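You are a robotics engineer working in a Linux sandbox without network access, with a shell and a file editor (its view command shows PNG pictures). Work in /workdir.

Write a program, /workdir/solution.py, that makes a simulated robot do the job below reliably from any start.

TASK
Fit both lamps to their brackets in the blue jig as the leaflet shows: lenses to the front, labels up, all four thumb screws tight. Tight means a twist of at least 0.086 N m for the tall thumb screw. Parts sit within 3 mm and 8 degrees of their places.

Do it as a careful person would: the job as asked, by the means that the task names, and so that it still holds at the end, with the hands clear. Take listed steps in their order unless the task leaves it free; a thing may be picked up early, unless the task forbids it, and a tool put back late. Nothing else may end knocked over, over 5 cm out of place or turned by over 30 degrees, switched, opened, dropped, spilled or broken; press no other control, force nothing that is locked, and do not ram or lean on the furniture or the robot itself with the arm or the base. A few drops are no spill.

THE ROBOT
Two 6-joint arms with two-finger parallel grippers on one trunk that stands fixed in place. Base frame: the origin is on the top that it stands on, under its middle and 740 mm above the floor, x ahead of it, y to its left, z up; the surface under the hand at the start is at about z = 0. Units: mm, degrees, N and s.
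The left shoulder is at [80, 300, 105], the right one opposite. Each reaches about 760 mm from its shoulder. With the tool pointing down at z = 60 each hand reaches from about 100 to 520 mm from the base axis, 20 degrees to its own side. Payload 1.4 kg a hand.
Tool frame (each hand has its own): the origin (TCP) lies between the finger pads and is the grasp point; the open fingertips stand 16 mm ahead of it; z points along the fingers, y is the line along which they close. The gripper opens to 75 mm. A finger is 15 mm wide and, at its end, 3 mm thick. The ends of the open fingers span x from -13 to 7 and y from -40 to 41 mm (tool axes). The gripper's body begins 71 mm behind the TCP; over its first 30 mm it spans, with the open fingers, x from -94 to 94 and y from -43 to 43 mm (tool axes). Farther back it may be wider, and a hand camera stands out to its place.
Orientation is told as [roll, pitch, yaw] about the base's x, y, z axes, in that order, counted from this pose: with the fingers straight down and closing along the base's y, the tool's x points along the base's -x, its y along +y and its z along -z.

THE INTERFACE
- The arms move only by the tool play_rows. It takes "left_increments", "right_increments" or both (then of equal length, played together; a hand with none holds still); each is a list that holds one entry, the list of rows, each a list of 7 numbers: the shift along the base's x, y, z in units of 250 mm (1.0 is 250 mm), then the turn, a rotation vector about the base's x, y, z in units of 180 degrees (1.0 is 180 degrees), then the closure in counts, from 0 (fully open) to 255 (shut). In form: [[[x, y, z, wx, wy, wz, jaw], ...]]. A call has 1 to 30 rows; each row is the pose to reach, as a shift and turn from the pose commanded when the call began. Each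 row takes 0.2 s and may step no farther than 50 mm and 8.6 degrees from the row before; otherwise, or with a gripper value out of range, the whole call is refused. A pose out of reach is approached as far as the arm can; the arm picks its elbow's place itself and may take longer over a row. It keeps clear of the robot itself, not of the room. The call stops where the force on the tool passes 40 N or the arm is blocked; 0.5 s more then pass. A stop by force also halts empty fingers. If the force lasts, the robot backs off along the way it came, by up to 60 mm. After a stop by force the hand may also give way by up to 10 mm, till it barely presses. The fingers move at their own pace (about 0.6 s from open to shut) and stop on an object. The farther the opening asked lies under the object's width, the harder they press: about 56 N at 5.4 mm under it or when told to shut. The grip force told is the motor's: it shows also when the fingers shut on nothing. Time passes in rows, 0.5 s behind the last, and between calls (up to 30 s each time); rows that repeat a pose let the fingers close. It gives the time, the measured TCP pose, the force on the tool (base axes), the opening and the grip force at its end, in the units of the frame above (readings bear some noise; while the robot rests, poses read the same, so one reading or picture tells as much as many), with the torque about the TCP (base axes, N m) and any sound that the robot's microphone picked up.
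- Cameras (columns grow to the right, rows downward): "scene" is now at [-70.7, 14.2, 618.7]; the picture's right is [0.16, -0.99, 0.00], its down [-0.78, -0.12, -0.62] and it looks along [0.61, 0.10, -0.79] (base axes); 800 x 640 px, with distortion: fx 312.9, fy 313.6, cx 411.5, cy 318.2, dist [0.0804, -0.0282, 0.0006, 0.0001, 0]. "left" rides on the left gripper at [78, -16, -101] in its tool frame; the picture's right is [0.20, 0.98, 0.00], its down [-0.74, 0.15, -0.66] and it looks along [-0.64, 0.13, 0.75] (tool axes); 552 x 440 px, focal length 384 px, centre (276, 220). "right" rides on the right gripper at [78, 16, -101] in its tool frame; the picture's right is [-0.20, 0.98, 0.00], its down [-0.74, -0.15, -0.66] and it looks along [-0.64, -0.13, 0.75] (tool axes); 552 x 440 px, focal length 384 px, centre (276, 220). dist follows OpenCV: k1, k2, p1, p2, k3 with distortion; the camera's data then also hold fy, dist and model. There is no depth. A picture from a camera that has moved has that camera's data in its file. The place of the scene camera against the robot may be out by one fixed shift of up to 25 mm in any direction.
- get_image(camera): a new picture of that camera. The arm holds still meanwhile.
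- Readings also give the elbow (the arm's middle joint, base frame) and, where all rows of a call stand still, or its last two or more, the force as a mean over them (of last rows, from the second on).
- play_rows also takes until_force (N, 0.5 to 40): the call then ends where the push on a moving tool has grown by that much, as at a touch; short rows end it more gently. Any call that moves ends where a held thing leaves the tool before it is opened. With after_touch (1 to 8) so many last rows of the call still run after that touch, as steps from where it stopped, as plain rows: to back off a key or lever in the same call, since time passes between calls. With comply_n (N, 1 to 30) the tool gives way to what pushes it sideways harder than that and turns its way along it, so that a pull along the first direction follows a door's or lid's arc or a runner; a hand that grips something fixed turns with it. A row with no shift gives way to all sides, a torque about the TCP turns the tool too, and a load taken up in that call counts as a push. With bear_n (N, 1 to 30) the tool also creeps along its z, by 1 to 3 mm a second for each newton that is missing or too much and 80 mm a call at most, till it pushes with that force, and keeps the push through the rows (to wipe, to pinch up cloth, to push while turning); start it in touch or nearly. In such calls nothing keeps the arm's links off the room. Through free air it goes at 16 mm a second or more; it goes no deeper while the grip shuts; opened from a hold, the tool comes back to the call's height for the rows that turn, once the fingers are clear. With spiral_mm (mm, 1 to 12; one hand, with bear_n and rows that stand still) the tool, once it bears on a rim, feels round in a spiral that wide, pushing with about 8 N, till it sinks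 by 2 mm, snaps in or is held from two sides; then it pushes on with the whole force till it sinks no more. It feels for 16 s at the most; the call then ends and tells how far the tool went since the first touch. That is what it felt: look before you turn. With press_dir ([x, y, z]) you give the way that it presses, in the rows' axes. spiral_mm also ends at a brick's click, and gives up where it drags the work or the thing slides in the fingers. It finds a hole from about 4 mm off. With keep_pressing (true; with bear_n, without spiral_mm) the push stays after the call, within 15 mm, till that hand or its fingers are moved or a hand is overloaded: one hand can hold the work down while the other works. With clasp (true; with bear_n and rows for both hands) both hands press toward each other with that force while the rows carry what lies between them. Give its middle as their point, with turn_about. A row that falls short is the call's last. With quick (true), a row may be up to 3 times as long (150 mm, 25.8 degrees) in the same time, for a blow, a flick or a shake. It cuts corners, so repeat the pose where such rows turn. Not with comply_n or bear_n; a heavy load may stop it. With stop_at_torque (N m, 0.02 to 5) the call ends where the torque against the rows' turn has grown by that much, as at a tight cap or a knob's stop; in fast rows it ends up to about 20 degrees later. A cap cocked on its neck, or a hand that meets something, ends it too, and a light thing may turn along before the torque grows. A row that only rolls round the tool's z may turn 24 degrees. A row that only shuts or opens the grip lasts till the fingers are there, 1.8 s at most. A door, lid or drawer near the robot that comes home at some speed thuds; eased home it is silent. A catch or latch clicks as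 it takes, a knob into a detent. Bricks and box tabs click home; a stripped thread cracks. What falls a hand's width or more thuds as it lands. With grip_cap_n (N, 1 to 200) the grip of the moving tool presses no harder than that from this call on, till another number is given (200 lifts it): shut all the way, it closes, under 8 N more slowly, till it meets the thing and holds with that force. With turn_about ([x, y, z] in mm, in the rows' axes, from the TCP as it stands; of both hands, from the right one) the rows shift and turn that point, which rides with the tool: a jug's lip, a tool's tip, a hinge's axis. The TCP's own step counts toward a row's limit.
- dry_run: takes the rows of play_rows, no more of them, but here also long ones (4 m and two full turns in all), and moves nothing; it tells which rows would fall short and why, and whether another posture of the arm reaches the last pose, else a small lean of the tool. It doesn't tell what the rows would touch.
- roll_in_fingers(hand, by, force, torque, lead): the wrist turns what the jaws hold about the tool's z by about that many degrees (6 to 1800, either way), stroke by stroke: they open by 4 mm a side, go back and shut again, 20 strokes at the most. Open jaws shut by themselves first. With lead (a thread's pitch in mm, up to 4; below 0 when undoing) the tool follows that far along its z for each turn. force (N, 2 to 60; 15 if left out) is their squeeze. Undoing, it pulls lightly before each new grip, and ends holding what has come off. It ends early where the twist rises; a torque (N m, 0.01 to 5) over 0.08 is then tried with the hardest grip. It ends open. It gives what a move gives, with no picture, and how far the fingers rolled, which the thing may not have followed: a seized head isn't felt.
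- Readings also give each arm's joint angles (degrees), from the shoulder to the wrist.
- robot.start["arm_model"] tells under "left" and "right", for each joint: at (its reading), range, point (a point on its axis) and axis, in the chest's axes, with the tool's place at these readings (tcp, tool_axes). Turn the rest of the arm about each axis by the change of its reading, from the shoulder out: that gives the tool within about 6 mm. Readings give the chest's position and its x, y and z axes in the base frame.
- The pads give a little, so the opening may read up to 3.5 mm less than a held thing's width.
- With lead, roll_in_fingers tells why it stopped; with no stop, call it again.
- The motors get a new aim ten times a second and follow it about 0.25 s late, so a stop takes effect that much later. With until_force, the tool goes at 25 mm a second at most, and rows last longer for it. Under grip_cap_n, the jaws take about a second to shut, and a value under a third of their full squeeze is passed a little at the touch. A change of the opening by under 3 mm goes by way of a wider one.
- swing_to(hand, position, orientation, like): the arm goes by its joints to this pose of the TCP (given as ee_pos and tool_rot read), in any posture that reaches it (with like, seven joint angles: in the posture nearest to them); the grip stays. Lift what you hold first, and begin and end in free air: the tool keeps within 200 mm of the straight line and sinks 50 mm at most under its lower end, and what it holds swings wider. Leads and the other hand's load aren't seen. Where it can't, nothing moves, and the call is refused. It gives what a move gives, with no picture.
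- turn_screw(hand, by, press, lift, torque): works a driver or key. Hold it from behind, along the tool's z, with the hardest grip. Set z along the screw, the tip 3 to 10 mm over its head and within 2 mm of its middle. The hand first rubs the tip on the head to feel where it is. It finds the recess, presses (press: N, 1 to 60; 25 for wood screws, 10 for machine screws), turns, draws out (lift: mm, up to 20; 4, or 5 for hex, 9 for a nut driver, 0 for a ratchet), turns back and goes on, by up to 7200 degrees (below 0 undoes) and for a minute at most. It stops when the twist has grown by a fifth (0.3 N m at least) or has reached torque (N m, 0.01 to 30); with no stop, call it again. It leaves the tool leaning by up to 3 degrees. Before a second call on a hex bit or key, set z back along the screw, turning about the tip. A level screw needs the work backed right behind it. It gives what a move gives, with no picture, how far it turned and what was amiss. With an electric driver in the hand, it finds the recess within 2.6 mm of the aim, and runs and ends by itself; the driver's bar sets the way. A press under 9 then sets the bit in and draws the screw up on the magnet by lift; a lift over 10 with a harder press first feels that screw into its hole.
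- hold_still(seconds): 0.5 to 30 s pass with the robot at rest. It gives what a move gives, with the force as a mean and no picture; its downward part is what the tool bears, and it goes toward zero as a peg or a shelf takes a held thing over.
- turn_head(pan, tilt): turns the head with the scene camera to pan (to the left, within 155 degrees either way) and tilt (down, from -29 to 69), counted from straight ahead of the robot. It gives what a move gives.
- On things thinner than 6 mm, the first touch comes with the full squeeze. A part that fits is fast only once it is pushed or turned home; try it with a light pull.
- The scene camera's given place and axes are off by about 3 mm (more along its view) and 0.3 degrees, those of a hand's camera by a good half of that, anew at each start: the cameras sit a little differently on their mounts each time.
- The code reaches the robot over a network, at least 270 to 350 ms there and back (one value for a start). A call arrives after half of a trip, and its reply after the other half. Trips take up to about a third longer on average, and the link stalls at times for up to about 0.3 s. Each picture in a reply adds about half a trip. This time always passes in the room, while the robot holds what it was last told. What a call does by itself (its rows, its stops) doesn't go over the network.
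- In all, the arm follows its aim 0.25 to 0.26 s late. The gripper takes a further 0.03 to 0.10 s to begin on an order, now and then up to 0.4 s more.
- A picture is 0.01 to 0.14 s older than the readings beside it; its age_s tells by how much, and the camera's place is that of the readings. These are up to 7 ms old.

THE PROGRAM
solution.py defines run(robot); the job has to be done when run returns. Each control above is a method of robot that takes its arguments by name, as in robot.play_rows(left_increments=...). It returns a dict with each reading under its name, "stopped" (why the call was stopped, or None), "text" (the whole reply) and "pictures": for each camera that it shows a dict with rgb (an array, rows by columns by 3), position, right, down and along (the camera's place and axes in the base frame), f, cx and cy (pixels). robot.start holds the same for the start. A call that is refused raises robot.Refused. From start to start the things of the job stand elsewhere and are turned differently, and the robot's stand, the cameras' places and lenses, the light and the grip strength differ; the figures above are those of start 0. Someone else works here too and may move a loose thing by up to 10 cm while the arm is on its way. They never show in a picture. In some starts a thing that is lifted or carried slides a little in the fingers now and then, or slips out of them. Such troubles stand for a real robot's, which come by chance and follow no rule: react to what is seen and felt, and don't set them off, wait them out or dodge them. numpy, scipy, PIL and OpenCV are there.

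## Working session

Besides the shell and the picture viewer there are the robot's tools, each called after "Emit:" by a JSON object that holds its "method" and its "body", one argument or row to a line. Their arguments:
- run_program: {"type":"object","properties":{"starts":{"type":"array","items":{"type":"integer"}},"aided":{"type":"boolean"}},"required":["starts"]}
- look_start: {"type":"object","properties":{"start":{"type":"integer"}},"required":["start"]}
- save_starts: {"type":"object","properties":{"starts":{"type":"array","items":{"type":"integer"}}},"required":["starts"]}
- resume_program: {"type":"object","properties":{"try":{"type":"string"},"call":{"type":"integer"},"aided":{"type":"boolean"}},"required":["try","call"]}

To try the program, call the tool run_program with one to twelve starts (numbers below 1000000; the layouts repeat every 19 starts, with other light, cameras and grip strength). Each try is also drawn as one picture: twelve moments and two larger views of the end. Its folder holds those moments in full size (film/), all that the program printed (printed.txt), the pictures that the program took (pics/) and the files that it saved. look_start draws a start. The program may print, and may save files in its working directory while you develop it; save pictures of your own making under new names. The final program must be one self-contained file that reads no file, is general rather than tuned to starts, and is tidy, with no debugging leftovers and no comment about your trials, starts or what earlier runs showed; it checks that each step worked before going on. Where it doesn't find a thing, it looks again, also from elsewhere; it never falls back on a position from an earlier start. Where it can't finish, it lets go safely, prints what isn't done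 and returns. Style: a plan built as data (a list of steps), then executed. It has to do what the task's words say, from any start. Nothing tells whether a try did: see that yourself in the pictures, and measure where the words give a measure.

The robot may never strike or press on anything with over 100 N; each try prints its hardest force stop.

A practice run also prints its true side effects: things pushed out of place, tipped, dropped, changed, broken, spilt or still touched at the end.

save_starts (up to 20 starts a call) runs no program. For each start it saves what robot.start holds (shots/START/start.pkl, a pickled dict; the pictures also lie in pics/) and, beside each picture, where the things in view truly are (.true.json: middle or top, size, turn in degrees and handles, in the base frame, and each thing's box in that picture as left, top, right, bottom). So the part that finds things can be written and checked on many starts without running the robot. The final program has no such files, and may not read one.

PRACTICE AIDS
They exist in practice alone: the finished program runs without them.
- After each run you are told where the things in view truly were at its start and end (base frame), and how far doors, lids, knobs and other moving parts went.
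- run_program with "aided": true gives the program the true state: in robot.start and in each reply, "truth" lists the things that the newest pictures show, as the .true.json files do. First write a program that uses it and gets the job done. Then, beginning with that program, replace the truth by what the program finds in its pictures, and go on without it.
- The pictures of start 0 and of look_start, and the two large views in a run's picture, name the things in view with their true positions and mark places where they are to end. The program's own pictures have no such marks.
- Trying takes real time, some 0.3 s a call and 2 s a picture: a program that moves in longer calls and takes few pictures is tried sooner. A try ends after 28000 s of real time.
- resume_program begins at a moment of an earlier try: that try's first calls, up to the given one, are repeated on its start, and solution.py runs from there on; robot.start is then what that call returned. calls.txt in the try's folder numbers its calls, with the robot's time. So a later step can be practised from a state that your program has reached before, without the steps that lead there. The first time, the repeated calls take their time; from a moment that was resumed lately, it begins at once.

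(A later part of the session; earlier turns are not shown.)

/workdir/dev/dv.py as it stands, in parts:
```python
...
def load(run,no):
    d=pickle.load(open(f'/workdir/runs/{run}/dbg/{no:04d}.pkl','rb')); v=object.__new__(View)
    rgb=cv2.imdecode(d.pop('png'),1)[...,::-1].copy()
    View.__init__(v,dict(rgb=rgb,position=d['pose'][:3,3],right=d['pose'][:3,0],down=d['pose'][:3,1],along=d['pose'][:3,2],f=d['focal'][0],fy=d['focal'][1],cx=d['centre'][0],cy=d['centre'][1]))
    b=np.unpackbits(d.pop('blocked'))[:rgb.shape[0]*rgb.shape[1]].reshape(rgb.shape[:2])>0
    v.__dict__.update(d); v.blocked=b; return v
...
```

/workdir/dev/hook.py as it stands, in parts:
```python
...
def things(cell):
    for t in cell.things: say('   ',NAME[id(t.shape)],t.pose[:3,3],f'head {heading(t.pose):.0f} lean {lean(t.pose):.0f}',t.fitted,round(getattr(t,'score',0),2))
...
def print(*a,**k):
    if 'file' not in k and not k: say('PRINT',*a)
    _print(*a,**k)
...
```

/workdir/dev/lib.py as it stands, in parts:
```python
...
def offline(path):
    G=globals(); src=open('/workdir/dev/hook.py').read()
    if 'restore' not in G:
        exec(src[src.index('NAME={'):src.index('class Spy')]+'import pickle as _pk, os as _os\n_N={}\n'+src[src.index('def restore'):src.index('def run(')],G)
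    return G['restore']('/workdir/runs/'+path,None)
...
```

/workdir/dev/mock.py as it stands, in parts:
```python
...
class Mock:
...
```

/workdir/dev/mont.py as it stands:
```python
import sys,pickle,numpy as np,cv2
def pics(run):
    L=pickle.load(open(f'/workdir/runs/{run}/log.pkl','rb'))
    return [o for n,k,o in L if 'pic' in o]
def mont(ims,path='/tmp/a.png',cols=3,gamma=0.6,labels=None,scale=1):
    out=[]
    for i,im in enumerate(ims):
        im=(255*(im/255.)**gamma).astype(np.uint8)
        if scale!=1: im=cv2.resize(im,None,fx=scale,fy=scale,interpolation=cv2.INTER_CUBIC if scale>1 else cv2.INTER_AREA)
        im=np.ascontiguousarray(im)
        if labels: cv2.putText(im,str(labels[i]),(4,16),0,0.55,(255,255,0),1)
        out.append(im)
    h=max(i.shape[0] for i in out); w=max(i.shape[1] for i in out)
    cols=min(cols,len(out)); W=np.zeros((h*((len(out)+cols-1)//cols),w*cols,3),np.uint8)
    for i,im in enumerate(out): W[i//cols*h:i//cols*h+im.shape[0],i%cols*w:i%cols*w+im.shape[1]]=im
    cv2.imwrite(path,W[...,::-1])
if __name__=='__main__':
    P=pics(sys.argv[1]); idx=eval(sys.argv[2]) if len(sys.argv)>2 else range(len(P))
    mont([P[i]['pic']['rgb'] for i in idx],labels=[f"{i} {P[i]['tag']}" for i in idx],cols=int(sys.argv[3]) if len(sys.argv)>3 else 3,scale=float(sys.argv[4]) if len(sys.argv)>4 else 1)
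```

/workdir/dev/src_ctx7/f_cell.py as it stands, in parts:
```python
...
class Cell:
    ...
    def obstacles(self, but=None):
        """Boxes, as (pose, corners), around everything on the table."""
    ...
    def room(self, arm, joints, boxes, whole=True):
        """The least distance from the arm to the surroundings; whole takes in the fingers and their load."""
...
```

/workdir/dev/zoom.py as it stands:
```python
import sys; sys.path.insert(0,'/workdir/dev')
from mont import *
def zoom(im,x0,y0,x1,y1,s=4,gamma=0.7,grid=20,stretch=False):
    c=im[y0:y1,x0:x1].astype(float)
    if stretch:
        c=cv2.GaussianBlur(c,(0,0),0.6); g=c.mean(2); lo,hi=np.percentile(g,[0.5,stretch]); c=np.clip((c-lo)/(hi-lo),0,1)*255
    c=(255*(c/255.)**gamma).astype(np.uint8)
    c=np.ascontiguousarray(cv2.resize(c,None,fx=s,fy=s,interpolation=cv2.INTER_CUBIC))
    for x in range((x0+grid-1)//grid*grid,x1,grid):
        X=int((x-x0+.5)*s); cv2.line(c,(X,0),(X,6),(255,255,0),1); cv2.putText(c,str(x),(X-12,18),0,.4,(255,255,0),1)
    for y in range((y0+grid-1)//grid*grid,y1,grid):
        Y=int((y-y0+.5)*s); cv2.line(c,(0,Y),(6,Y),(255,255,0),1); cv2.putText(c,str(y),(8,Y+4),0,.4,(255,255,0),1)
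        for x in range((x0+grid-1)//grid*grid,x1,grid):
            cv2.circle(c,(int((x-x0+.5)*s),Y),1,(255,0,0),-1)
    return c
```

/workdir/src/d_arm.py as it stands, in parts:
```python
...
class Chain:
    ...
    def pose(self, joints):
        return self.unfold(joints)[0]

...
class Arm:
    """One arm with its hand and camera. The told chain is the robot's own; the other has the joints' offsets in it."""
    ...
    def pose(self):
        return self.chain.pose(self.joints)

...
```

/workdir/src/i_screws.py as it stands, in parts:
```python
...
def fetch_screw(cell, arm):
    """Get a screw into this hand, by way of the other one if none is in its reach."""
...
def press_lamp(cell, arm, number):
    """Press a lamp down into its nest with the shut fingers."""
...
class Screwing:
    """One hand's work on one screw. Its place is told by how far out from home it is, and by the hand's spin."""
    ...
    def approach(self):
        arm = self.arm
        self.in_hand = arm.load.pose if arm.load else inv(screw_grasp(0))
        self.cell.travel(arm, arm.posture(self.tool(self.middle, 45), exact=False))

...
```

```bash
cd /workdir && echo 61; awk '/===== 5/{f=1} f' runs/032_start61/log.txt | grep -v -E "  play|STROKE" | cut -c1-260 | grep -v -E "^\[[0-9 s]*\]     (SCREW|BRACKET|LAMP)" | head -70; cd dev;  python dv.py 032_start57 "[80,82,85,95]" 2 1.3 >/dev/null
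```

```text
61
[135 320s] ===== 5 put a lamp into the front bracket
[137 323s]   sight LAMP share 0.88 n 260 at [338.07 272.89  34.31] moved [-0.5  -1.43  1.01  0.53 -0.63 -7.24]
[139 329s]   settle left 1 calls [ 0.57  0.39  0.97 -0.13 -0.4   0.1 ] bias [-0.01 -0.24 -0.11 -0.01  0.15 -0.03]
[140 329s]   sight LAMP share 0.89 n 316 at [337.61 272.67  34.33] moved [-0.46 -0.22  0.02  0.01 -0.16 -0.79]
[140 329s] > take
[142 336s]   settle left 2 calls [ 1.4   0.28  0.87  0.03 -0.2  -0.05] bias [ 0.03 -0.23  0.07 -0.03  0.11  0.02]
[143 339s]   ease left [-2.35 -0.82  0.26  0.05  0.21  0.08] 
[146 343s]   sight LAMP share 0.87 n 319 at [336.77 272.18  78.99] moved [ 0.26 -0.26  0.1   0.03 -0.63 -0.26]
[146 343s] TAKEN [-2.89 -0.31 -0.07  0.17 -0.63  0.22] 71.4
[146 343s] > lower_into
[148 349s]   sight LAMP share 0.74 n 242 at [294.19  18.2  164.24] moved [-0.11  0.   -0.26  0.05  0.55 -0.09]
[148 349s]   sight LAMP share 0.74 n 243 at [294.21  18.21 164.22] moved [-1.16  0.13  3.58  0.07  0.55 -0.05]
[148 349s]   sight LAMP share 0.75 n 243 at [294.24  18.2  164.19] moved [-2.47  0.26  8.35  0.06  0.58 -0.05]
[148 349s]   sight LAMP share 0.74 n 242 at [294.22  18.21 164.21] moved [ 2.47  0.05  2.11 -0.02 -8.43  0.19]
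[148 349s]   sight LAMP share 0.74 n 243 at [294.21  18.2  164.23] moved [-3.6   0.07  0.71  0.15  9.54 -0.3 ]
[149 354s]   settle left 1 calls [-0.47 -0.35  1.19  0.11 -0.09  0.01] bias [-0.03 -0.27  0.25 -0.18  0.05 -0.04]
[150 354s]   sight LAMP share 0.83 n 230 at [294.68  18.14 149.19] moved [-0.07 -0.1   0.08 -0.18 -0.05 -0.24]
[150 354s]   sight NEST share 0.92 n 31 at [296.75  18.79  62.61] moved [ 0.82 -0.01  0.46 -0.04 -0.29  0.08]
[151 358s]   settle left 1 calls [ 0.3  -0.03  0.36 -0.07 -0.04 -0.03] bias [-0.02 -0.27  0.27 -0.17  0.06 -0.01]
[153 369s]   ease left [-0.93  0.51  3.07 -0.27 -0.44 -0.19] [-0. -0. -4.]
[155 372s] LOWERED True 0 [-0.6   0.35  2.23 -0.47 -0.64 -0.15] [('bracket', [299.0, 20.0, 90.0], -90.0, 0), ('lamp', [305.0, 21.0, 108.0], -90.0, 90)]
[157 379s]   ease left [-0.9   0.52 -2.31  0.4   0.28  0.01] 
[161 384s]   sight NEST share 0.98 n 85 at [296.17  17.79  62.62] moved [ 0.24 -1.01  0.48 -0.    0.2  -0.03]
[161 384s]   sight LAMP share 0.80 n 157 at [294.84  17.85 110.43] moved [-1.49  0.05  1.81 -0.07 -1.62  0.72]
[161 384s] checkpoint after step 5
[161 384s] ===== 6 fit and tighten the rear lamp's left screw
[161 384s] > pick_screw
[164 394s]   sight SCREW share 0.99 n 34 at [ 378.85 -114.35   23.38] moved [ 0.26  0.16  2.88 -0.01  0.    0.  ]
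[167 402s]   settle left 2 calls [-0.53  0.5  -3.52  0.38  0.07 -0.13] bias [-0.06 -0.3  -0.24  0.02 -0.03  0.02]
[168 402s]   sight SCREW share 0.97 n 58 at [ 379.95 -114.     24.54] moved [ 1.1   0.35  1.17 -0.04  0.    0.  ]
[169 406s]   settle left 1 calls [-0.55  0.08 -0.2   0.16 -0.08  0.02] bias [-0.1  -0.33 -0.23 -0.02 -0.09 -0.02]
[171 410s]   ease left [ 0.51 -0.63 -1.2  -0.02  0.1   0.  ] 
[173 412s]   sight SCREW share 0.96 n 29 at [ 379.68 -113.57   54.26] moved [ 0.49  0.95 -0.71 -0.   -0.   -0.  ]
[174 412s] PICKED [-4.12 -0.79 12.53] 19.5 56.1 [ 379.18 -112.29   55.24] [('screw', [383.0, -112.0, 47.0], -78.0, 1)]
[175 420s] > press_lamp
[178 432s]   settle right 1 calls [-0.08  0.1  -1.25 -0.07  0.08  0.01] bias [-0.01 -0.28 -0.21  0.01 -0.08  0.  ]
[179 438s]   ease right [ 0.18 -0.96 -1.04 -0.37  0.08 -0.08] [ -0.  -0. -12.]
[179 438s] HELD [ -5.83 -15.99  89.37] [-0.7, 0.8, 11.2]
[180 442s]   settle left 1 calls [ 0.32  0.98  1.59 -0.11 -0.1   0.24] bias [-0.04 -0.22 -0.26  0.02 -0.08 -0.11]
[181 442s]   sight NEST share 0.89 n 115 at [430.75  18.68  62.23] moved [-0.87  0.2   0.08 -0.34  0.01 -0.49]
[183 450s]   settle left 2 calls [-0.15 -0.49  0.41 -0.16 -0.04 -0.02] bias [ 0.01 -0.23 -0.31  0.14 -0.01 -0.15]
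[185 459s]   ease left [-1.36  2.84  0.66  0.3   0.66  0.3 ] 
[186 462s]   ease left [-0.77  2.47  0.52  0.07  0.6   0.06] 
[187 465s]   ease left [ 0.27 -5.46  0.8   0.05 -0.42 -0.24] 
[188 467s]   ease left [-0.7   2.48  0.53  0.06 -0.04 -0.13] 
[189 467s] THREAD True (0, 0) [ 0.53 -0.75  3.43] [('bracket', [435.0, 21.0, 92.0], 90.0, 2), ('lamp', [441.0, 22.0, 108.0], -90.0, 90), ('screw', [435.0, 64.0, 108.0], 0.0, 90)]
[196 494s]   ease right [ 0.95  1.25  2.85  0.14 -0.44  0.04] 
[197 495s] > grip_lamp
[200 503s]   settle right 1 calls [ 0.16 -0.26 -0.56  0.06  0.18 -0.13] bias [ 0.02 -0.29 -0.24  0.05 -0.04 -0.06]
[201 508s]   settle right 1 calls [-0.08  0.18  0.06  0.07  0.09  0.04] bias [ 0.03 -0.31 -0.22  0.03  0.   -0.06]
[204 513s] GRIPPED [  2.06 -19.18  65.16] 54.0 [-1.4, -1.3, 4.5] [('bracket', [434.0, 20.0, 92.0], 90.0, 2), ('lamp', [440.0, 21.0, 109.0], -90.0, 88), ('screw', [433.0, 62.0, 109.0], 180.0, 90)]
[267 731s]   ease left [ 0.34 -2.19  2.25 -0.2  -0.49 -0.04] 
[272 742s]   ease right [ 0.63 -0.65  1.09 -0.13 -0.32 -0.09] 
[274 745s] checkpoint after step 6
[274 745s] ===== 7 fit and tighten the front lamp's left screw
[276 754s] > pick_screw
[278 760s]   sight SCREW share 0.99 n 34 at [ 387.58 -164.     20.98] moved [-0.05  0.15  0.48  0.01 -0.   -0.  ]
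[280 765s]   settle right 1 calls [-0.95 -0.21  0.28 -0.04  0.   -0.08] bias [-0.02 -0.26 -0.25 -0.03 -0.02 -0.15]
[281 765s]   sight SCREW share 0.98 n 59 at [ 387.43 -164.4    21.25] moved [-0.16 -0.4   0.27  0.04 -0.   -0.  ]
[282 770s]   settle right 1 calls [-0.02  0.08  0.76  0.   -0.26  0.03] bias [-0.05 -0.19 -0.31  0.03 -0.09 -0.15]
[284 774s]   ease right [ 1.22  0.51 -0.2   0.1  -0.17  0.11] 
[286 775s]   sight SCREW share 0.93 n 27 at [ 389.98 -161.51   62.15] moved [-0.65 -0.74 -1.95  0.   -0.   -0.  ]
[287 775s] PICKED [-5.14  1.01 12.43] 19.2 56.4 [ 388.57 -162.66   63.4 ] [('screw', [396.0, -160.0, 58.0], -77.0, 1)]
[287 775s] > stand_screw
[289 787s]   settle right 1 calls [-0.44  0.13 -0.08 -0.45 -0.15  0.4 ] bias [-0.12 -0.29 -0.24 -0.08 -0.18 -0.07]
[290 790s]   ease right [-0.41  0.2  12.04  0.39 -0.45  0.51] 
[290 790s]   FELT 7.0
[291 793s]   ease right [ 0.07  1.01  0.14  0.03 -0.22  0.25] 
[294 797s] STOOD [169.43  40.26  12.5 ] [('screw', [174.0, 40.0, 9.0], -78.0, 0)]
[296 810s] > pick_screw
```

View /tmp/a.png

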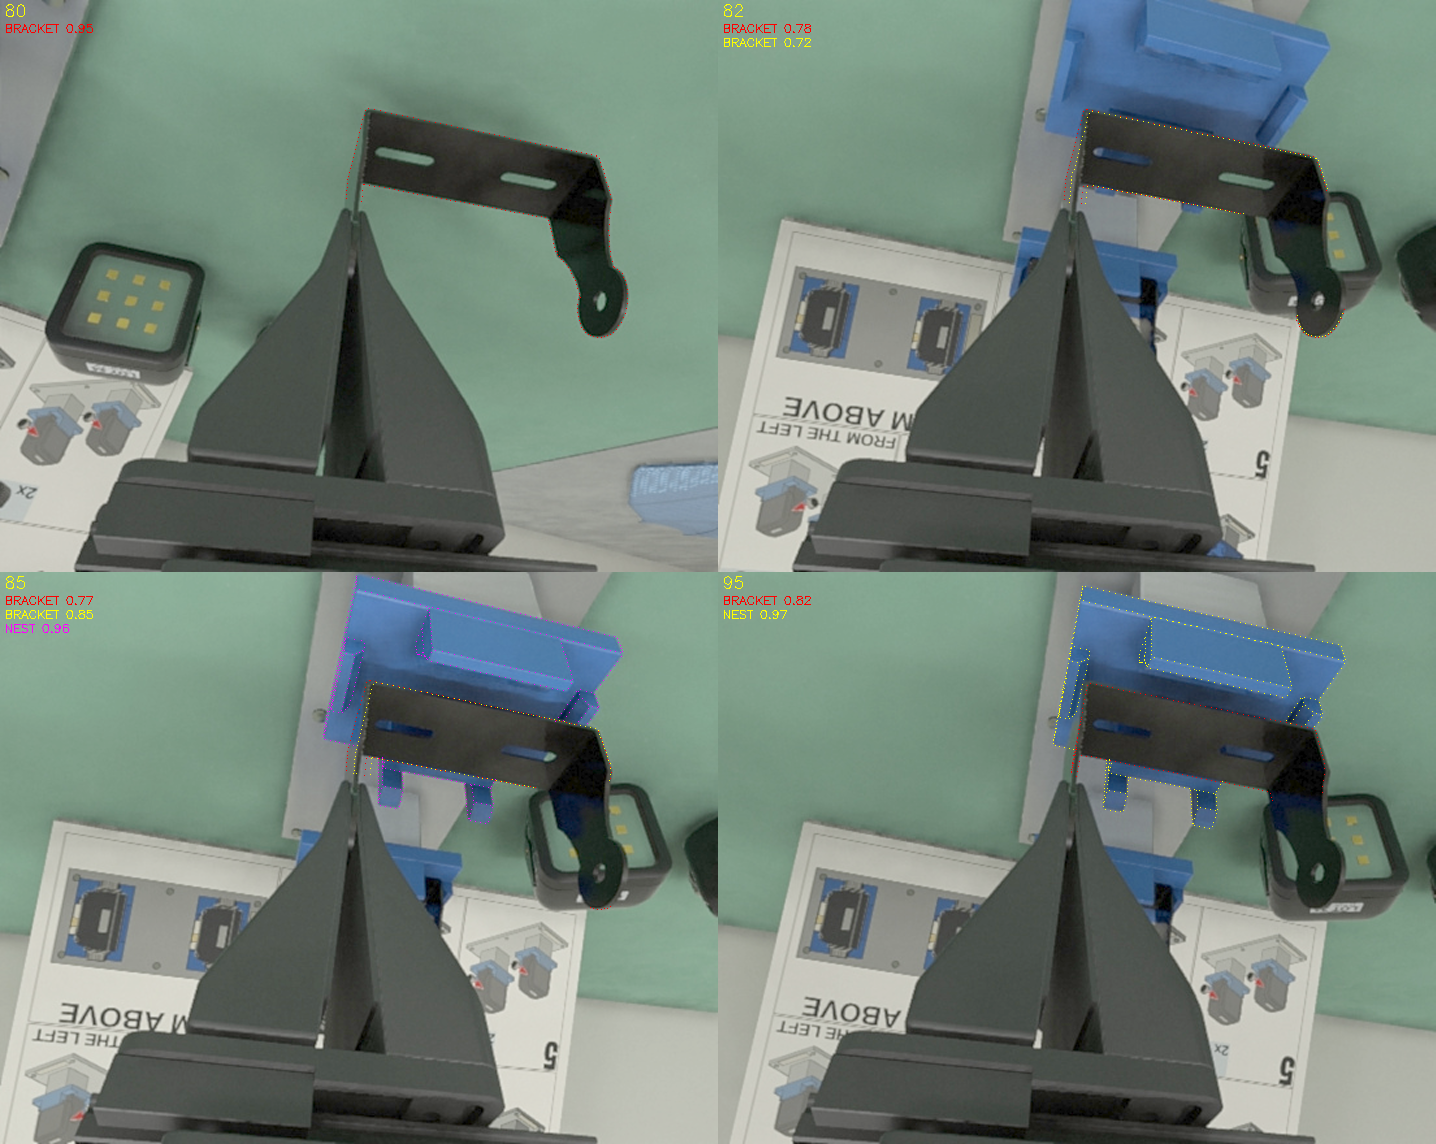

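```bash
cd /workdir && awk '/===== 7/{f=1} f' runs/032_start61/log.txt | cut -c1-260 | grep -v -E "^\[[0-9 s]*\]     (SCREW|BRACKET|LAMP)" | sed -n 20,62p; grep -E "FELT|STOOD" runs/03[12]*/log.txt | cut -c1-150; cd dev; python dv.py 032_start61 | cut -c1-400
```

```text
[289 787s]     play r 16 at [167.85  41.12  33.33] q-cmd [ 0.11  0.13 -0.05  0.14  0.06 -0.28] open 19.2 56.0 F [-0.2, -0.6, -0.8]
[289 787s]   settle right 1 calls [-0.44  0.13 -0.08 -0.45 -0.15  0.4 ] bias [-0.12 -0.29 -0.24 -0.08 -0.18 -0.07]
[290 790s]     play r 11 at [167.87  41.19  32.44] q-cmd [ 0.27 -1.4  -0.43  1.37  0.43 -0.12] open 19.2 55.9 F [-0.5, -1.6, 3.5]
[290 790s]   ease right [-0.41  0.2  12.04  0.39 -0.45  0.51] 
[290 790s]   FELT 7.0
[291 793s]     play r 7 at [168.35  42.01  33.08] q-cmd [ 0.09  0.13 -0.12 -0.09  0.19 -0.1 ] open 19.2 55.7 F [-1.1, -1.6, -1.1]
[291 793s]   ease right [ 0.07  1.01  0.14  0.03 -0.22  0.25] 
[292 794s]     play r 1 at [168.35  42.01  33.18] q-cmd [ 0.09  0.12 -0.13 -0.07  0.19 -0.1 ] open 38.1 0.0 F [-0.4, -1.5, -0.2]
[293 797s]     play r 10 at [169.15  43.13  87.11] q-cmd [-0.09  1.22  1.11 -1.48  0.08 -0.13] open 38.1 0.1 F [-1.1, -0.5, -2.4]
[294 797s] STOOD [169.43  40.26  12.5 ] [('screw', [174.0, 40.0, 9.0], -78.0, 0)]
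[296 810s]     play r 29 at [ 254.61 -582.    188.47] q-cmd [ 0.2  -0.12 -0.34  0.25  0.32 -0.82] open 38.1 0.1 F [2.4, -1.3, 3.1]
[296 810s] > pick_screw
[297 816s]     play l 26 at [171.4   42.    82.35] q-cmd [ 0.1   0.03 -0.78  0.84  0.54 -0.24] open 75.0 0.0 F [1.5, -0.2, 0.8]
[298 816s]   sight SCREW share 0.99 n 34 at [168.7   38.01  15.53] moved [-1.1  -0.16  3.03  0.01  0.    0.  ]
[299 818s]     play l 1 at [171.3   42.    82.25] q-cmd [ 0.12  0.02 -0.74  0.81  0.54 -0.23] open 37.8 0.0 F [1.3, -0.1, 0.0]
[300 822s]     play l 14 at [170.24  39.04  44.96] q-cmd [ 0.05  0.25 -0.46  0.32  0.07 -0.08] open 37.8 0.0 F [-0.4, -0.5, 0.0]
[300 822s]   settle left 1 calls [ 0.55 -0.69  0.52  0.12 -0.11 -0.1 ] bias [-0.03 -0.28 -0.17  0.05 -0.08 -0.15]
[301 822s]   sight SCREW share 0.98 n 59 at [169.4   38.76  14.27] moved [ 0.7   0.75 -1.26  0.04  0.02 -0.  ]
[302 826s]     play l 14 at [171.28  39.67  27.76] q-cmd [ 0.03  0.3  -0.42  0.2   0.08  0.01] open 37.8 0.0 F [-0.6, 0.3, -0.1]
[303 829s]     play l 9 at [170.58  39.97  27.34] q-cmd [ 0.11  0.07 -0.07 -0.14  0.12  0.09] open 37.8 0.1 F [-0.1, -0.4, -0.8]
[303 829s]   settle left 2 calls [ 0.19 -0.51 -0.23  0.03 -0.25  0.  ] bias [-0.13 -0.33 -0.06  0.11 -0.23 -0.25]
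[304 830s]     play l 1 at [170.28  39.87  27.45] q-cmd [ 0.05  0.12 -0.09 -0.04 -0.08 -0.07] open 19.2 56.0 F [0.5, -0.2, -0.5]
[305 833s]     play l 11 at [169.73  39.05  39.77] q-cmd [ 0.2  -0.07  0.08 -0.2   0.01  0.12] open 19.2 55.8 F [0.2, 0.2, -0.3]
[305 833s]   ease left [-0.55 -0.82  0.32 -0.18 -0.09 -0.1 ] 
[306 835s]     play l 3 at [170.41  38.48  68.7 ] q-cmd [ 0.02  0.27  1.05 -1.11  0.14 -0.05] open 19.2 56.1 F [-0.6, 0.3, -2.8]
[307 835s]   sight SCREW share 0.97 n 29 at [169.37  37.23  56.05] moved [-0.31  0.68  0.24  0.   -0.    0.  ]
[308 835s] PICKED [-5.11  0.6  11.95] 19.2 56.1 [168.9   38.13  55.67] [('screw', [175.0, 39.0, 50.0], -77.0, 1)]
[310 844s]     play l 29 at [290.66 118.5  109.2 ] q-cmd [ 0.32 -0.94  0.94  0.16  0.33  0.3 ] open 19.2 56.1 F [-4.2, -0.6, -1.5]
[310 844s] > press_lamp
[311 845s]     play r 1 at [ 253.72 -582.08  187.88] q-cmd [ 0.03 -0.25 -0.06  0.11  0.27 -0.7 ] open 0.0 40.6 F [0.7, -0.9, 0.8]
[312 851s]     play r 24 at [291.39   0.37 189.73] q-cmd [-0.36 -0.06 -0.06  0.5   0.61  0.74] open 0.0 40.5 F [2.1, 1.2, 2.2]
[313 855s]     play r 13 at [290.51   2.88 165.28] q-cmd [-0.26 -0.13 -0.36  0.39 -0.22 -0.01] open 0.0 40.7 F [0.4, -0.6, -0.7]
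[314 859s]     play r 9 at [290.28   2.95 162.88] q-cmd [-0.19 -0.09  0.1  -0.05 -0.11 -0.  ] open 0.0 40.9 F [0.5, -0.2, 0.5]
[314 859s]   settle right 2 calls [ 0.37 -0.82  0.32  0.11 -0.16 -0.07] bias [ 0.02 -0.1  -0.23 -0.14 -0.11 -0.01]
[315 864s]     play r 15 at [265.41 -28.01 101.48] q-cmd [ 0.17  0.17 -0.48  0.25 -1.14  0.25] open 0.0 40.0 F [0.9, 0.1, 1.2]
[315 864s]   ease right [-24.51 -31.79 -51.07 -11.59   9.02  -1.67] [ -0.  -0. -12.]
[315 864s] PRINT Could not fit and tighten the front lamp's left screw: the right hand does not rest on the lamp.
[316 868s]     play l 9 at [293.36 132.41 119.11] q-cmd [-0.05 -0.09  0.1  -0.16  0.04  0.16] open 19.2 56.1 F [1.1, 0.4, 0.4]
[316 868s]   ease left [ 0.21  0.06  0.24 -0.07 -0.06  0.12] 
[317 870s]     play l 3 at [294.19 158.28 132.19] q-cmd [ 0.59 -1.25  1.41 -1.67  0.94  1.16] open 19.2 56.4 F [-4.4, -2.9, -2.1]
[318 874s]     play r 11 at [268.93 -37.04 113.19] q-cmd [ 0.01  0.5  -0.42 -0.06  0.09 -0.11] open 0.0 41.3 F [0.0, 0.7, 1.2]
[318 874s]   ease right [ 1.88  1.31 -0.46 -0.06 -0.11  0.07] 
[319 876s]     play r 3 at [272.69 -54.25 140.86] q-cmd [ 0.62  0.52  0.9  -1.54  1.37  1.26] open 0.0 40.6 F [-0.9, 1.9, -2.0]
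runs/031_start40/log.txt:[174 467s]   FELT 6.4
runs/031_start40/log.txt:[178 473s] STOOD [184.35  20.55  12.5 ] [('screw', [188, 14, 9], -150.0, 0)]
runs/031_start40/log.txt:[340 904s]   FELT 6.5
runs/031_start40/log.txt:[344 911s] STOOD [185.45  21.76  12.5 ] [('screw', [189, 15, 9], -150.0, 0)]
runs/031_start41/log.txt:[324 788s]   FELT -0.6
runs/031_start41/log.txt:[328 795s] STOOD [185.4    0.97  12.5 ] [('screw', [179, -10, 9], 129.0, 0)]
runs/031_start42/log.txt:[344 895s]   FELT 6.0
runs/031_start42/log.txt:[348 902s] STOOD [169.22  40.55  12.5 ] [('screw', [174, 39, 9], -78.0, 0)]
runs/031_start48/log.txt:[301 794s]   FELT 3.8
runs/031_start48/log.txt:[305 800s] STOOD [200.55   0.33  12.5 ] [('screw', [181, 1, 9], -157.0, 0)]
runs/032_start52/log.txt:[276 765s]   FELT 1.5
runs/032_start52/log.txt:[280 772s] STOOD [182.41 -19.37  12.5 ] [('screw', [192.0, -19.0, 9.0], -82.0, 0)]
runs/032_start59/log.txt:[182 503s]   FELT 7.1
runs/032_start59/log.txt:[186 510s] STOOD [186.32  21.83  12.5 ] [('screw', [189.0, 15.0, 9.0], -150.0, 0)]
runs/032_start59/log.txt:[324 947s]   FELT 7.6
runs/032_start59/log.txt:[328 954s] STOOD [185.56  21.16  12.5 ] [('screw', [188.0, 15.0, 9.0], -150.0, 0)]
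runs/032_start60/log.txt:[281 776s]   FELT 0.3
runs/032_start60/log.txt:[285 783s] STOOD [184.96  -0.39  12.5 ] [('screw', [178.0, -10.0, 9.0], 128.0, 0)]
runs/032_start61/log.txt:[290 790s]   FELT 7.0
runs/032_start61/log.txt:[294 797s] STOOD [169.43  40.26  12.5 ] [('screw', [174.0, 40.0, 9.0], -78.0, 0)]
runs/032_start66/log.txt:[177 449s]   FELT 5.9
runs/032_start66/log.txt:[181 456s] STOOD [185.38  98.9   12.5 ] [('screw', [199.0, 100.0, 9.0], -44.0, 0)]
runs/032_start66/log.txt:[324 918s]   FELT 6.5
runs/032_start66/log.txt:[328 924s] STOOD [186.05 100.79  12.5 ] [('screw', [200.0, 102.0, 9.0], 16.0, 0)]
[0, 2, 7, 12, 14, 16, 18, 20, 22, 24, 27, 29, 31, 33, 35, 38, 40, 42, 45, 51, 53, 55, 68, 70, 73, 79, 81, 83, 89, 91, 97, 99, 109, 111, 114, 119, 121, 123, 135, 137, 140, 146, 148, 150, 161, 164, 168, 173, 181, 278, 281, 286, 298, 301, 307, 324, 338]
```

View /workdir/runs/032_start61/film.png

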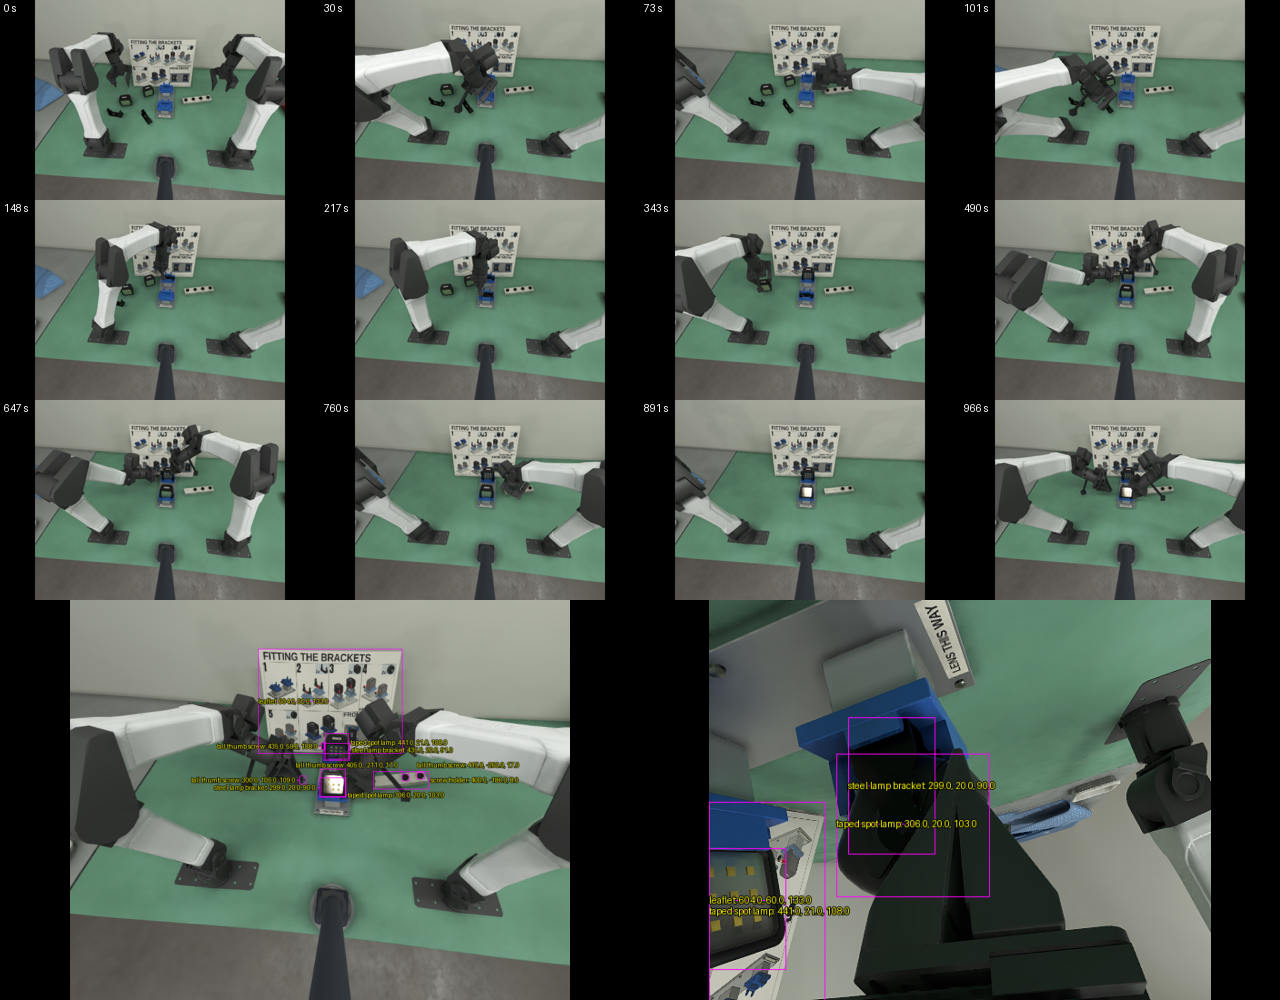

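```bash
cd /workdir/dev; ls ../runs/032_start61/pics | sed -n '/^2[7-9]\|^3[01]/p' | tr '\n' ' '; python - <<'E'
from lib import *
import json,os
for n in sorted(os.listdir('../runs/032_start61/pics')):
    pass
E
python dv.py 032_start61 "[286,298,301,307]" 4 0.7 >/dev/null; grep -E "HELD|ease (right|left).*-12" ../runs/03[12]*/log.txt | cut -c8-120 | grep ease | awk '{$2="";$3="";print}' | head -70
```

```text
274_left.json 274_left.png 287_left.json 287_left.png 299_left.json 299_left.png 311_left.json 311_left.png /031_start38/log.txt:[180   right [ 0.42 0.64 -1.15 0.04 -0.1 0.09] [ -0. -0. -12.]
/031_start38/log.txt:[328   right [ 1.12 1.71 0.99 0.28 -0.39 0.12] [ -0. -0. -12.]
/031_start38/log.txt:[450   left [-5.33 1.41 0.75 -0.03 2.38 0.39] [ -0. -0. -12.]
/031_start40/log.txt:[197   right [-0.69 -1.02 1.26 -0. 0.19 -0.13] [ -0. -0. -12.]
/031_start40/log.txt:[367   right [-3.48 0.1 2.97 0.2 0.36 0.17] [ -0. -0. -12.]
/031_start40/log.txt:[501   left [-3.83 0.06 0.33 -0.27 4.17 0.09] [ -0. -0. -12.]
/031_start41/log.txt:[166   right [ 2.91 1. 0.34 0.25 -0.59 -0.05] [ -0. -0. -12.]
/031_start41/log.txt:[350   right [ 3.54 1.82 0.26 0.14 -0.46 -0.12] [ -0. -0. -12.]
/031_start41/log.txt:[424   right [ 2.89 3. 0.14 0.35 -0.47 -0.11] [ -0. -0. -12.]
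/031_start41/log.txt:[498   right [ 3.41 3.12 0.29 0.35 -0.42 -0.04] [ -0. -0. -12.]
/031_start42/log.txt:[187   right [-0.19 -0.41 -0.73 -0.08 -0.14 0.08] [ -0. -0. -12.]
/031_start42/log.txt:[369   right [-24.17 -33.07 -52.54 -12. 9.19 -1.81] [ -0. -0. -12.]
/031_start42/log.txt:[383   right [-24.94 -31.78 -51.95 -11.67 9.36 -1.69] [ -0. -0. -12.]
/031_start42/log.txt:[397   right [-23.48 -33.38 -53.16 -12.03 8.96 -1.92] [ -0. -0. -12.]
/031_start43/log.txt:[165   right [ 0.36 -0.22 -0.05 -0.12 -0. 0.02] [ -0. -0. -12.]
/031_start43/log.txt:[320   right [ 0.54 1.37 1.17 0.37 -0.22 0.2 ] [ -0. -0. -12.]
/031_start43/log.txt:[396   right [ 1.06 2.17 1.17 0.46 -0.09 0.15] [ -0. -0. -12.]
/031_start43/log.txt:[472   right [ 1.23 1.86 0.9 0.37 -0.09 0.25] [ -0. -0. -12.]
/031_start44/log.txt:[202   right [ 0.89 0.45 -1.54 -0.2 0.26 0.03] [ -0. -0. -12.]
/031_start44/log.txt:[333   right [ 2.76 2.46 1.02 0.4 -0.32 -0.14] [ -0. -0. -12.]
/031_start44/log.txt:[407   right [ 2.75 2.67 0.91 0.51 -0.18 0.12] [ -0. -0. -12.]
/031_start44/log.txt:[481   right [ 2.26 2.18 1.01 0.61 -0.31 0.06] [ -0. -0. -12.]
/031_start45/log.txt:[165   right [ 1.62 0.19 -0.28 -0.01 -0.21 0.07] [ -0. -0. -12.]
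/031_start45/log.txt:[310   right [ 2.02 1.53 1.28 0.33 -0.39 -0.22] [ -0. -0. -12.]
/031_start45/log.txt:[485   left [-0.87 -1.18 1.46 -0.44 1.77 0.4 ] [ -0. -0. -12.]
/031_start46/log.txt:[180   right [-0.4 0.19 -0.9 0.03 0.01 0.12] [ -0. -0. -12.]
/031_start46/log.txt:[315   right [ 1.87 1.45 1.14 0.37 -0.28 0.11] [ -0. -0. -12.]
/031_start46/log.txt:[388   right [ 1.57 1.14 1.13 0.37 -0.16 -0.14] [ -0. -0. -12.]
/031_start46/log.txt:[462   right [ 2.36 1.45 1.44 0.38 0.03 -0.01] [ -0. -0. -12.]
/031_start48/log.txt:[168   right [ 1.55 0.88 1.55 0.34 -0.47 0.03] [ -0. -0. -12.]
/032_start52/log.txt:[169   right [-1.06 -0.02 -0.32 -0.07 0.15 0.18] [ -0. -0. -12.]
/032_start52/log.txt:[301   right [-0.17 2.77 1.15 0.49 -0.03 0.45] [ -0. -0. -12.]
/032_start54/log.txt:[197   right [ 0.13 -1.24 -0.42 -0.16 0. -0.07] [ -0. -0. -12.]
/032_start54/log.txt:[379   right [ 0.91 1.06 1.61 0.48 -0.29 0.37] [ -0. -0. -12.]
/032_start54/log.txt:[548   left [ 1.04 -0.32 1.17 -0.2 -0.2 0.1 ] [ -0. -0. -12.]
/032_start55/log.txt:[164   right [-1.39 -0.83 -2.64 -0.42 0.49 -0.07] [ -0. -0. -12.]
/032_start55/log.txt:[271   right [ 0.17 0.5 0.91 0.24 -0.05 0.05] [ -0. -0. -12.]
/032_start55/log.txt:[381   left [-1.51 -0.06 2.87 -0.63 0.38 0.17] [ -0. -0. -12.]
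/032_start58/log.txt:[178   right [-0.5 0. 0.88 -0.03 0.12 0.07] [ -0. -0. -12.]
/032_start58/log.txt:[296   right [-0.53 0.96 1.25 0.15 0.15 0.14] [ -0. -0. -12.]
/032_start58/log.txt:[420   left [-0.42 0.29 0.27 0.23 0.1 -0.02] [ -0. -0. -12.]
/032_start59/log.txt:[207   right [-0.71 0.17 0.52 0.04 0.32 -0.05] [ -0. -0. -12.]
/032_start59/log.txt:[350   right [-1. -1.24 2.23 0.16 0.45 -0.26] [ -0. -0. -12.]
/032_start59/log.txt:[479   left [ 0.71 -1.89 0.96 -0.25 -0.33 0.06] [ -0. -0. -12.]
/032_start60/log.txt:[167   right [ 2.57 -0.31 0.45 0.28 -0.64 -0.19] [ -0. -0. -12.]
/032_start60/log.txt:[305   right [ 2.94 0.36 0.49 0.19 -0.49 -0.25] [ -0. -0. -12.]
/032_start60/log.txt:[414   left [ 0.25 -0.5 1.19 0.1 -0.33 -0.19] [ -0. -0. -12.]
/032_start60/log.txt:[487   left [ 1.76 0.59 1.46 0.3 -0.49 0.02] [ -0. -0. -12.]
/032_start61/log.txt:[179   right [ 0.18 -0.96 -1.04 -0.37 0.08 -0.08] [ -0. -0. -12.]
/032_start61/log.txt:[315   right [-24.51 -31.79 -51.07 -11.59 9.02 -1.67] [ -0. -0. -12.]
/032_start61/log.txt:[329   right [-23.55 -33.49 -52.45 -11.99 8.95 -1.92] [ -0. -0. -12.]
/032_start61/log.txt:[343   right [-24.03 -32.88 -51.47 -11.7 8.89 -1.71] [ -0. -0. -12.]
/032_start63/log.txt:[167   right [ 0.77 0.33 -1.06 -0.24 0.11 -0.06] [ -0. -0. -12.]
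/032_start63/log.txt:[283   right [ 2.69 1.55 1.42 0.35 -0.33 0.03] [ -0. -0. -12.]
/032_start63/log.txt:[400   left [ 1.33 -0.35 0.71 -0.18 -0.2 -0.01] [ -0. -0. -12.]
/032_start66/log.txt:[201   right [-0.02 0.03 -0.99 -0.11 0.01 0.04] [ -0. -0. -12.]
/032_start66/log.txt:[347   right [0.5 1.52 1.96 0.03 0.16 0.33] [ -0. -0. -12.]
/032_start66/log.txt:[465   left [ 0.45 -1.02 1.41 -0.21 -0.2 -0.26] [ -0. -0. -12.]
/032_start69/log.txt:[167   right [ 2.94 1.08 -0.29 0.06 -0.43 -0.04] [ -0. -0. -12.]
/032_start69/log.txt:[294   right [ 1.64 1.36 0.57 0.18 -0.37 -0.09] [ -0. -0. -12.]
/032_start69/log.txt:[404   left [-0.88 -0.99 3.48 -0.92 -0.01 0.21] [ -0. -0. -12.]
```

View /tmp/a.png

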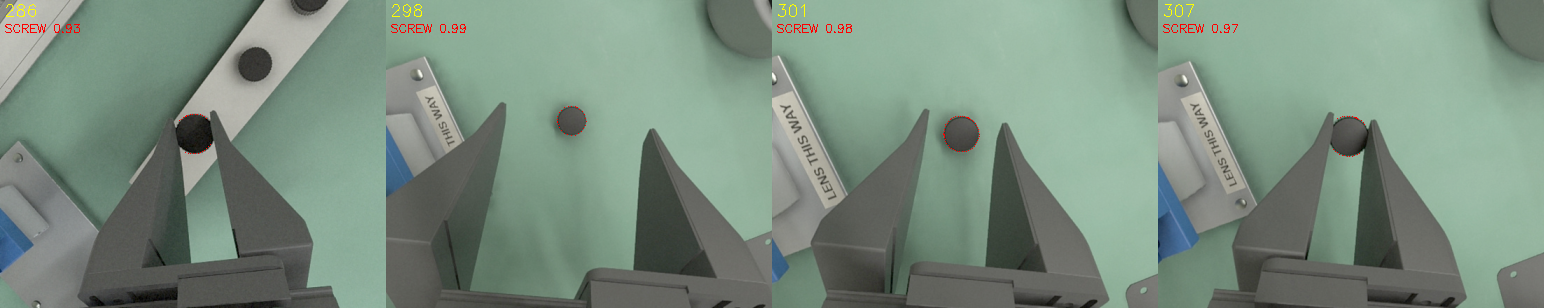

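```bash
cd /workdir/dev; cat > t_clear.py <<'E'
from mock import *
import lib
def mockfrom(path,st):
    cell=offline(path); start=pickle.load(open(f'/workdir/shots/{st%19}/start.pkl','rb')); m=Mock(start); cell.robot=m
    for h,a in cell.arms.items():
        a.robot=m; a.look=lambda:None; m.ch[h]=a.told; m.P[h]=a.aim=a.read_pose; m.q[h]=a.joints; a.bias=0*a.bias
    return cell
_pl=lib.Arm.play
def pl(s,path,*a,**k):
    boxes=cell.obstacles(); r=[cell.room(s,q,boxes[5:9]) for q in path]; i=int(np.argmin(r))
    print(s.hand,len(path),'end',s.chain.pose(path[-1])[:3,3],'min room',round(r[i],1),'at',i,s.chain.pose(path[i])[:3,3],path[i]); return _pl(s,path,*a,**k)
lib.Arm.play=pl
if __name__=='__main__':
    cell=mockfrom(sys.argv[1],int(sys.argv[2])); print([(t.fitted,t.pose[:3,3]) for t in cell.things])
    cell.things.sort(key=lambda t:not t.fitted)
    fetch_screw(cell,cell.left); w=Screwing(cell,cell.left,0); w.approach(); press_lamp(cell,cell.right,0)
E
python t_clear.py 032_start61/ck/0274.pkl 61
```

```text
[(False, array([ 411.85, -261.2 ,   20.5 ])), (False, array([ 401.38, -212.23,   20.5 ])), (False, array([ 390.99, -163.35,   20.5 ])), (True, array([433.18,  19.71,  62.77])), (True, array([295.56,  18.53,  61.89])), (True, array([432.75,  17.63, 108.95])), (True, array([296.33,  17.8 , 108.62])), (True, array([431.23,  61.45, 107.97]))]
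left 27 end [258.53 581.64 189.81] min room 43.0 at 5 [474.43 252.81 121.3 ] [ -2.44  -3.15 128.09  -0.05  55.02 -57.69]
right 23 end [ 389.27 -162.36   88.41] min room 25.5 at 0 [435.49 -36.51 176.41] [ 24.56  23.23  71.39  56.97  47.3  -54.99]
right 1 end [ 389.27 -162.36   88.41] min room 36.9 at 0 [ 389.27 -162.36   88.41] [  42.08    6.    116.51   45.05  119.2  -109.56]
right 14 end [ 389.33 -162.16   49.33] min room 13.9 at 5 [ 390.91 -156.23   47.05] [  43.73   13.35  118.75   38.91  121.9  -107.46]
right 13 end [ 389.3  -162.25   33.75] min room 7.5 at 4 [ 390.73 -156.47   31.02] [  43.7    15.13  120.67   35.17  121.86 -107.49]
right 1 end [ 389.3  -162.25   33.75] min room 17.3 at 0 [ 389.3  -162.25   33.75] [  42.11   11.5   123.86   32.27  119.25 -109.52]
right 11 end [ 389.27 -162.37   45.8 ] min room 10.3 at 0 [ 390.58 -157.2    33.81] [  43.5    14.37  120.8    35.37  121.54 -107.74]
right 3 end [ 389.22 -162.5    70.84] min room 35.6 at 0 [ 389.23 -162.5    58.35] [  42.04    8.57  120.98   37.93  119.14 -109.61]
right 22 end [168.37  40.88  80.46] min room -8.8 at 14 [168.54  40.72 189.64] [ 91.69  20.01  74.58  83.94 119.94 -61.63]
right 15 end [168.23  41.04  33.37] min room 8.1 at 6 [163.88  45.28  30.44] [ 91.73  42.06  81.05  74.1  119.32 -53.18]
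right 11 end [168.39  40.89  20.49] min room -0.3 at 6 [164.53  44.42  17.68] [ 91.5   42.6   82.86  71.27 118.94 -53.47]
right 7 end [168.39  40.89  21.07] min room 0.3 at 0 [164.53  44.43  18.27] [ 91.5   42.54  82.82  71.37 118.94 -53.47]
right 1 end [168.39  40.89  21.07] min room 3.6 at 0 [168.39  40.89  21.07] [ 90.07  39.29  85.68  68.77 116.6  -55.29]
right 10 end [168.51  40.76  76.14] min room 9.9 at 8 [168.51  40.76  76.14] [ 90.03  35.52  78.83  79.29 116.53 -55.35]
right 29 end [ 254.87 -581.89  186.42] min room -3.7 at 5 [261.83 -12.76 150.98] [ 71.78  23.07  76.75  81.44 114.41 -51.13]
left 27 end [171.09  41.63  80.41] min room 23.2 at 21 [175.83  37.39 134.41] [ 42.03  -8.9  120.6   60.57  61.1  101.74]
left 1 end [171.08  41.63  80.4 ] min room 29.3 at 0 [171.08  41.63  80.4 ] [ 42.03  -7.13 131.81  47.59  61.1  101.74]
left 14 end [170.92  41.72  41.31] min room 21.1 at 5 [166.54  44.48  38.73] [ 43.68  -6.48 141.07  34.23  63.8  103.84]
left 13 end [170.99  41.68  25.76] min room 6.2 at 4 [166.65  44.39  23.77] [ 43.66  -4.12 143.07  29.92  63.77 103.81]
left 1 end [170.99  41.68  25.76] min room 9.3 at 0 [170.99  41.68  25.76] [ 42.06  -0.5  139.88  32.82  61.16 101.78]
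left 11 end [171.09  41.62  37.82] min room 8.2 at 0 [167.15  44.06  26.32] [ 43.46  -4.05 142.37  30.96  63.44 103.56]
left 3 end [171.2   41.56  62.89] min room 33.0 at 0 [171.2   41.56  50.38] [ 41.99  -3.82 136.44  39.72  61.04 101.69]
left 33 end [296.93 118.21 110.66] min room 33.8 at 1 [174.46  38.69 105.68] [ 41.96  -7.88 126.45  53.85  60.98 101.65]
right 1 end [ 254.87 -581.89  186.42] min room 117.5 at 0 [ 254.87 -581.89  186.42] [-55.04   4.9   85.09  64.92  89.93  -0.05]
right 24 end [289.91   3.61 190.84] min room 33.4 at 19 [315.13 -19.17 189.63] [ 37.58  -1.99  99.95  42.21  57.54 -32.69]
right 13 end [289.76   3.58 163.02] min room -0.7 at 5 [294.34   4.15 158.12] [ 40.69   0.99 104.15  37.5   53.43 -32.38]
right 15 end [289.98   3.68 152.66] min room -5.6 at 13 [292.16   3.97 150.21] [ 41.44  -0.53 107.75  33.92  54.66 -33.29]
```

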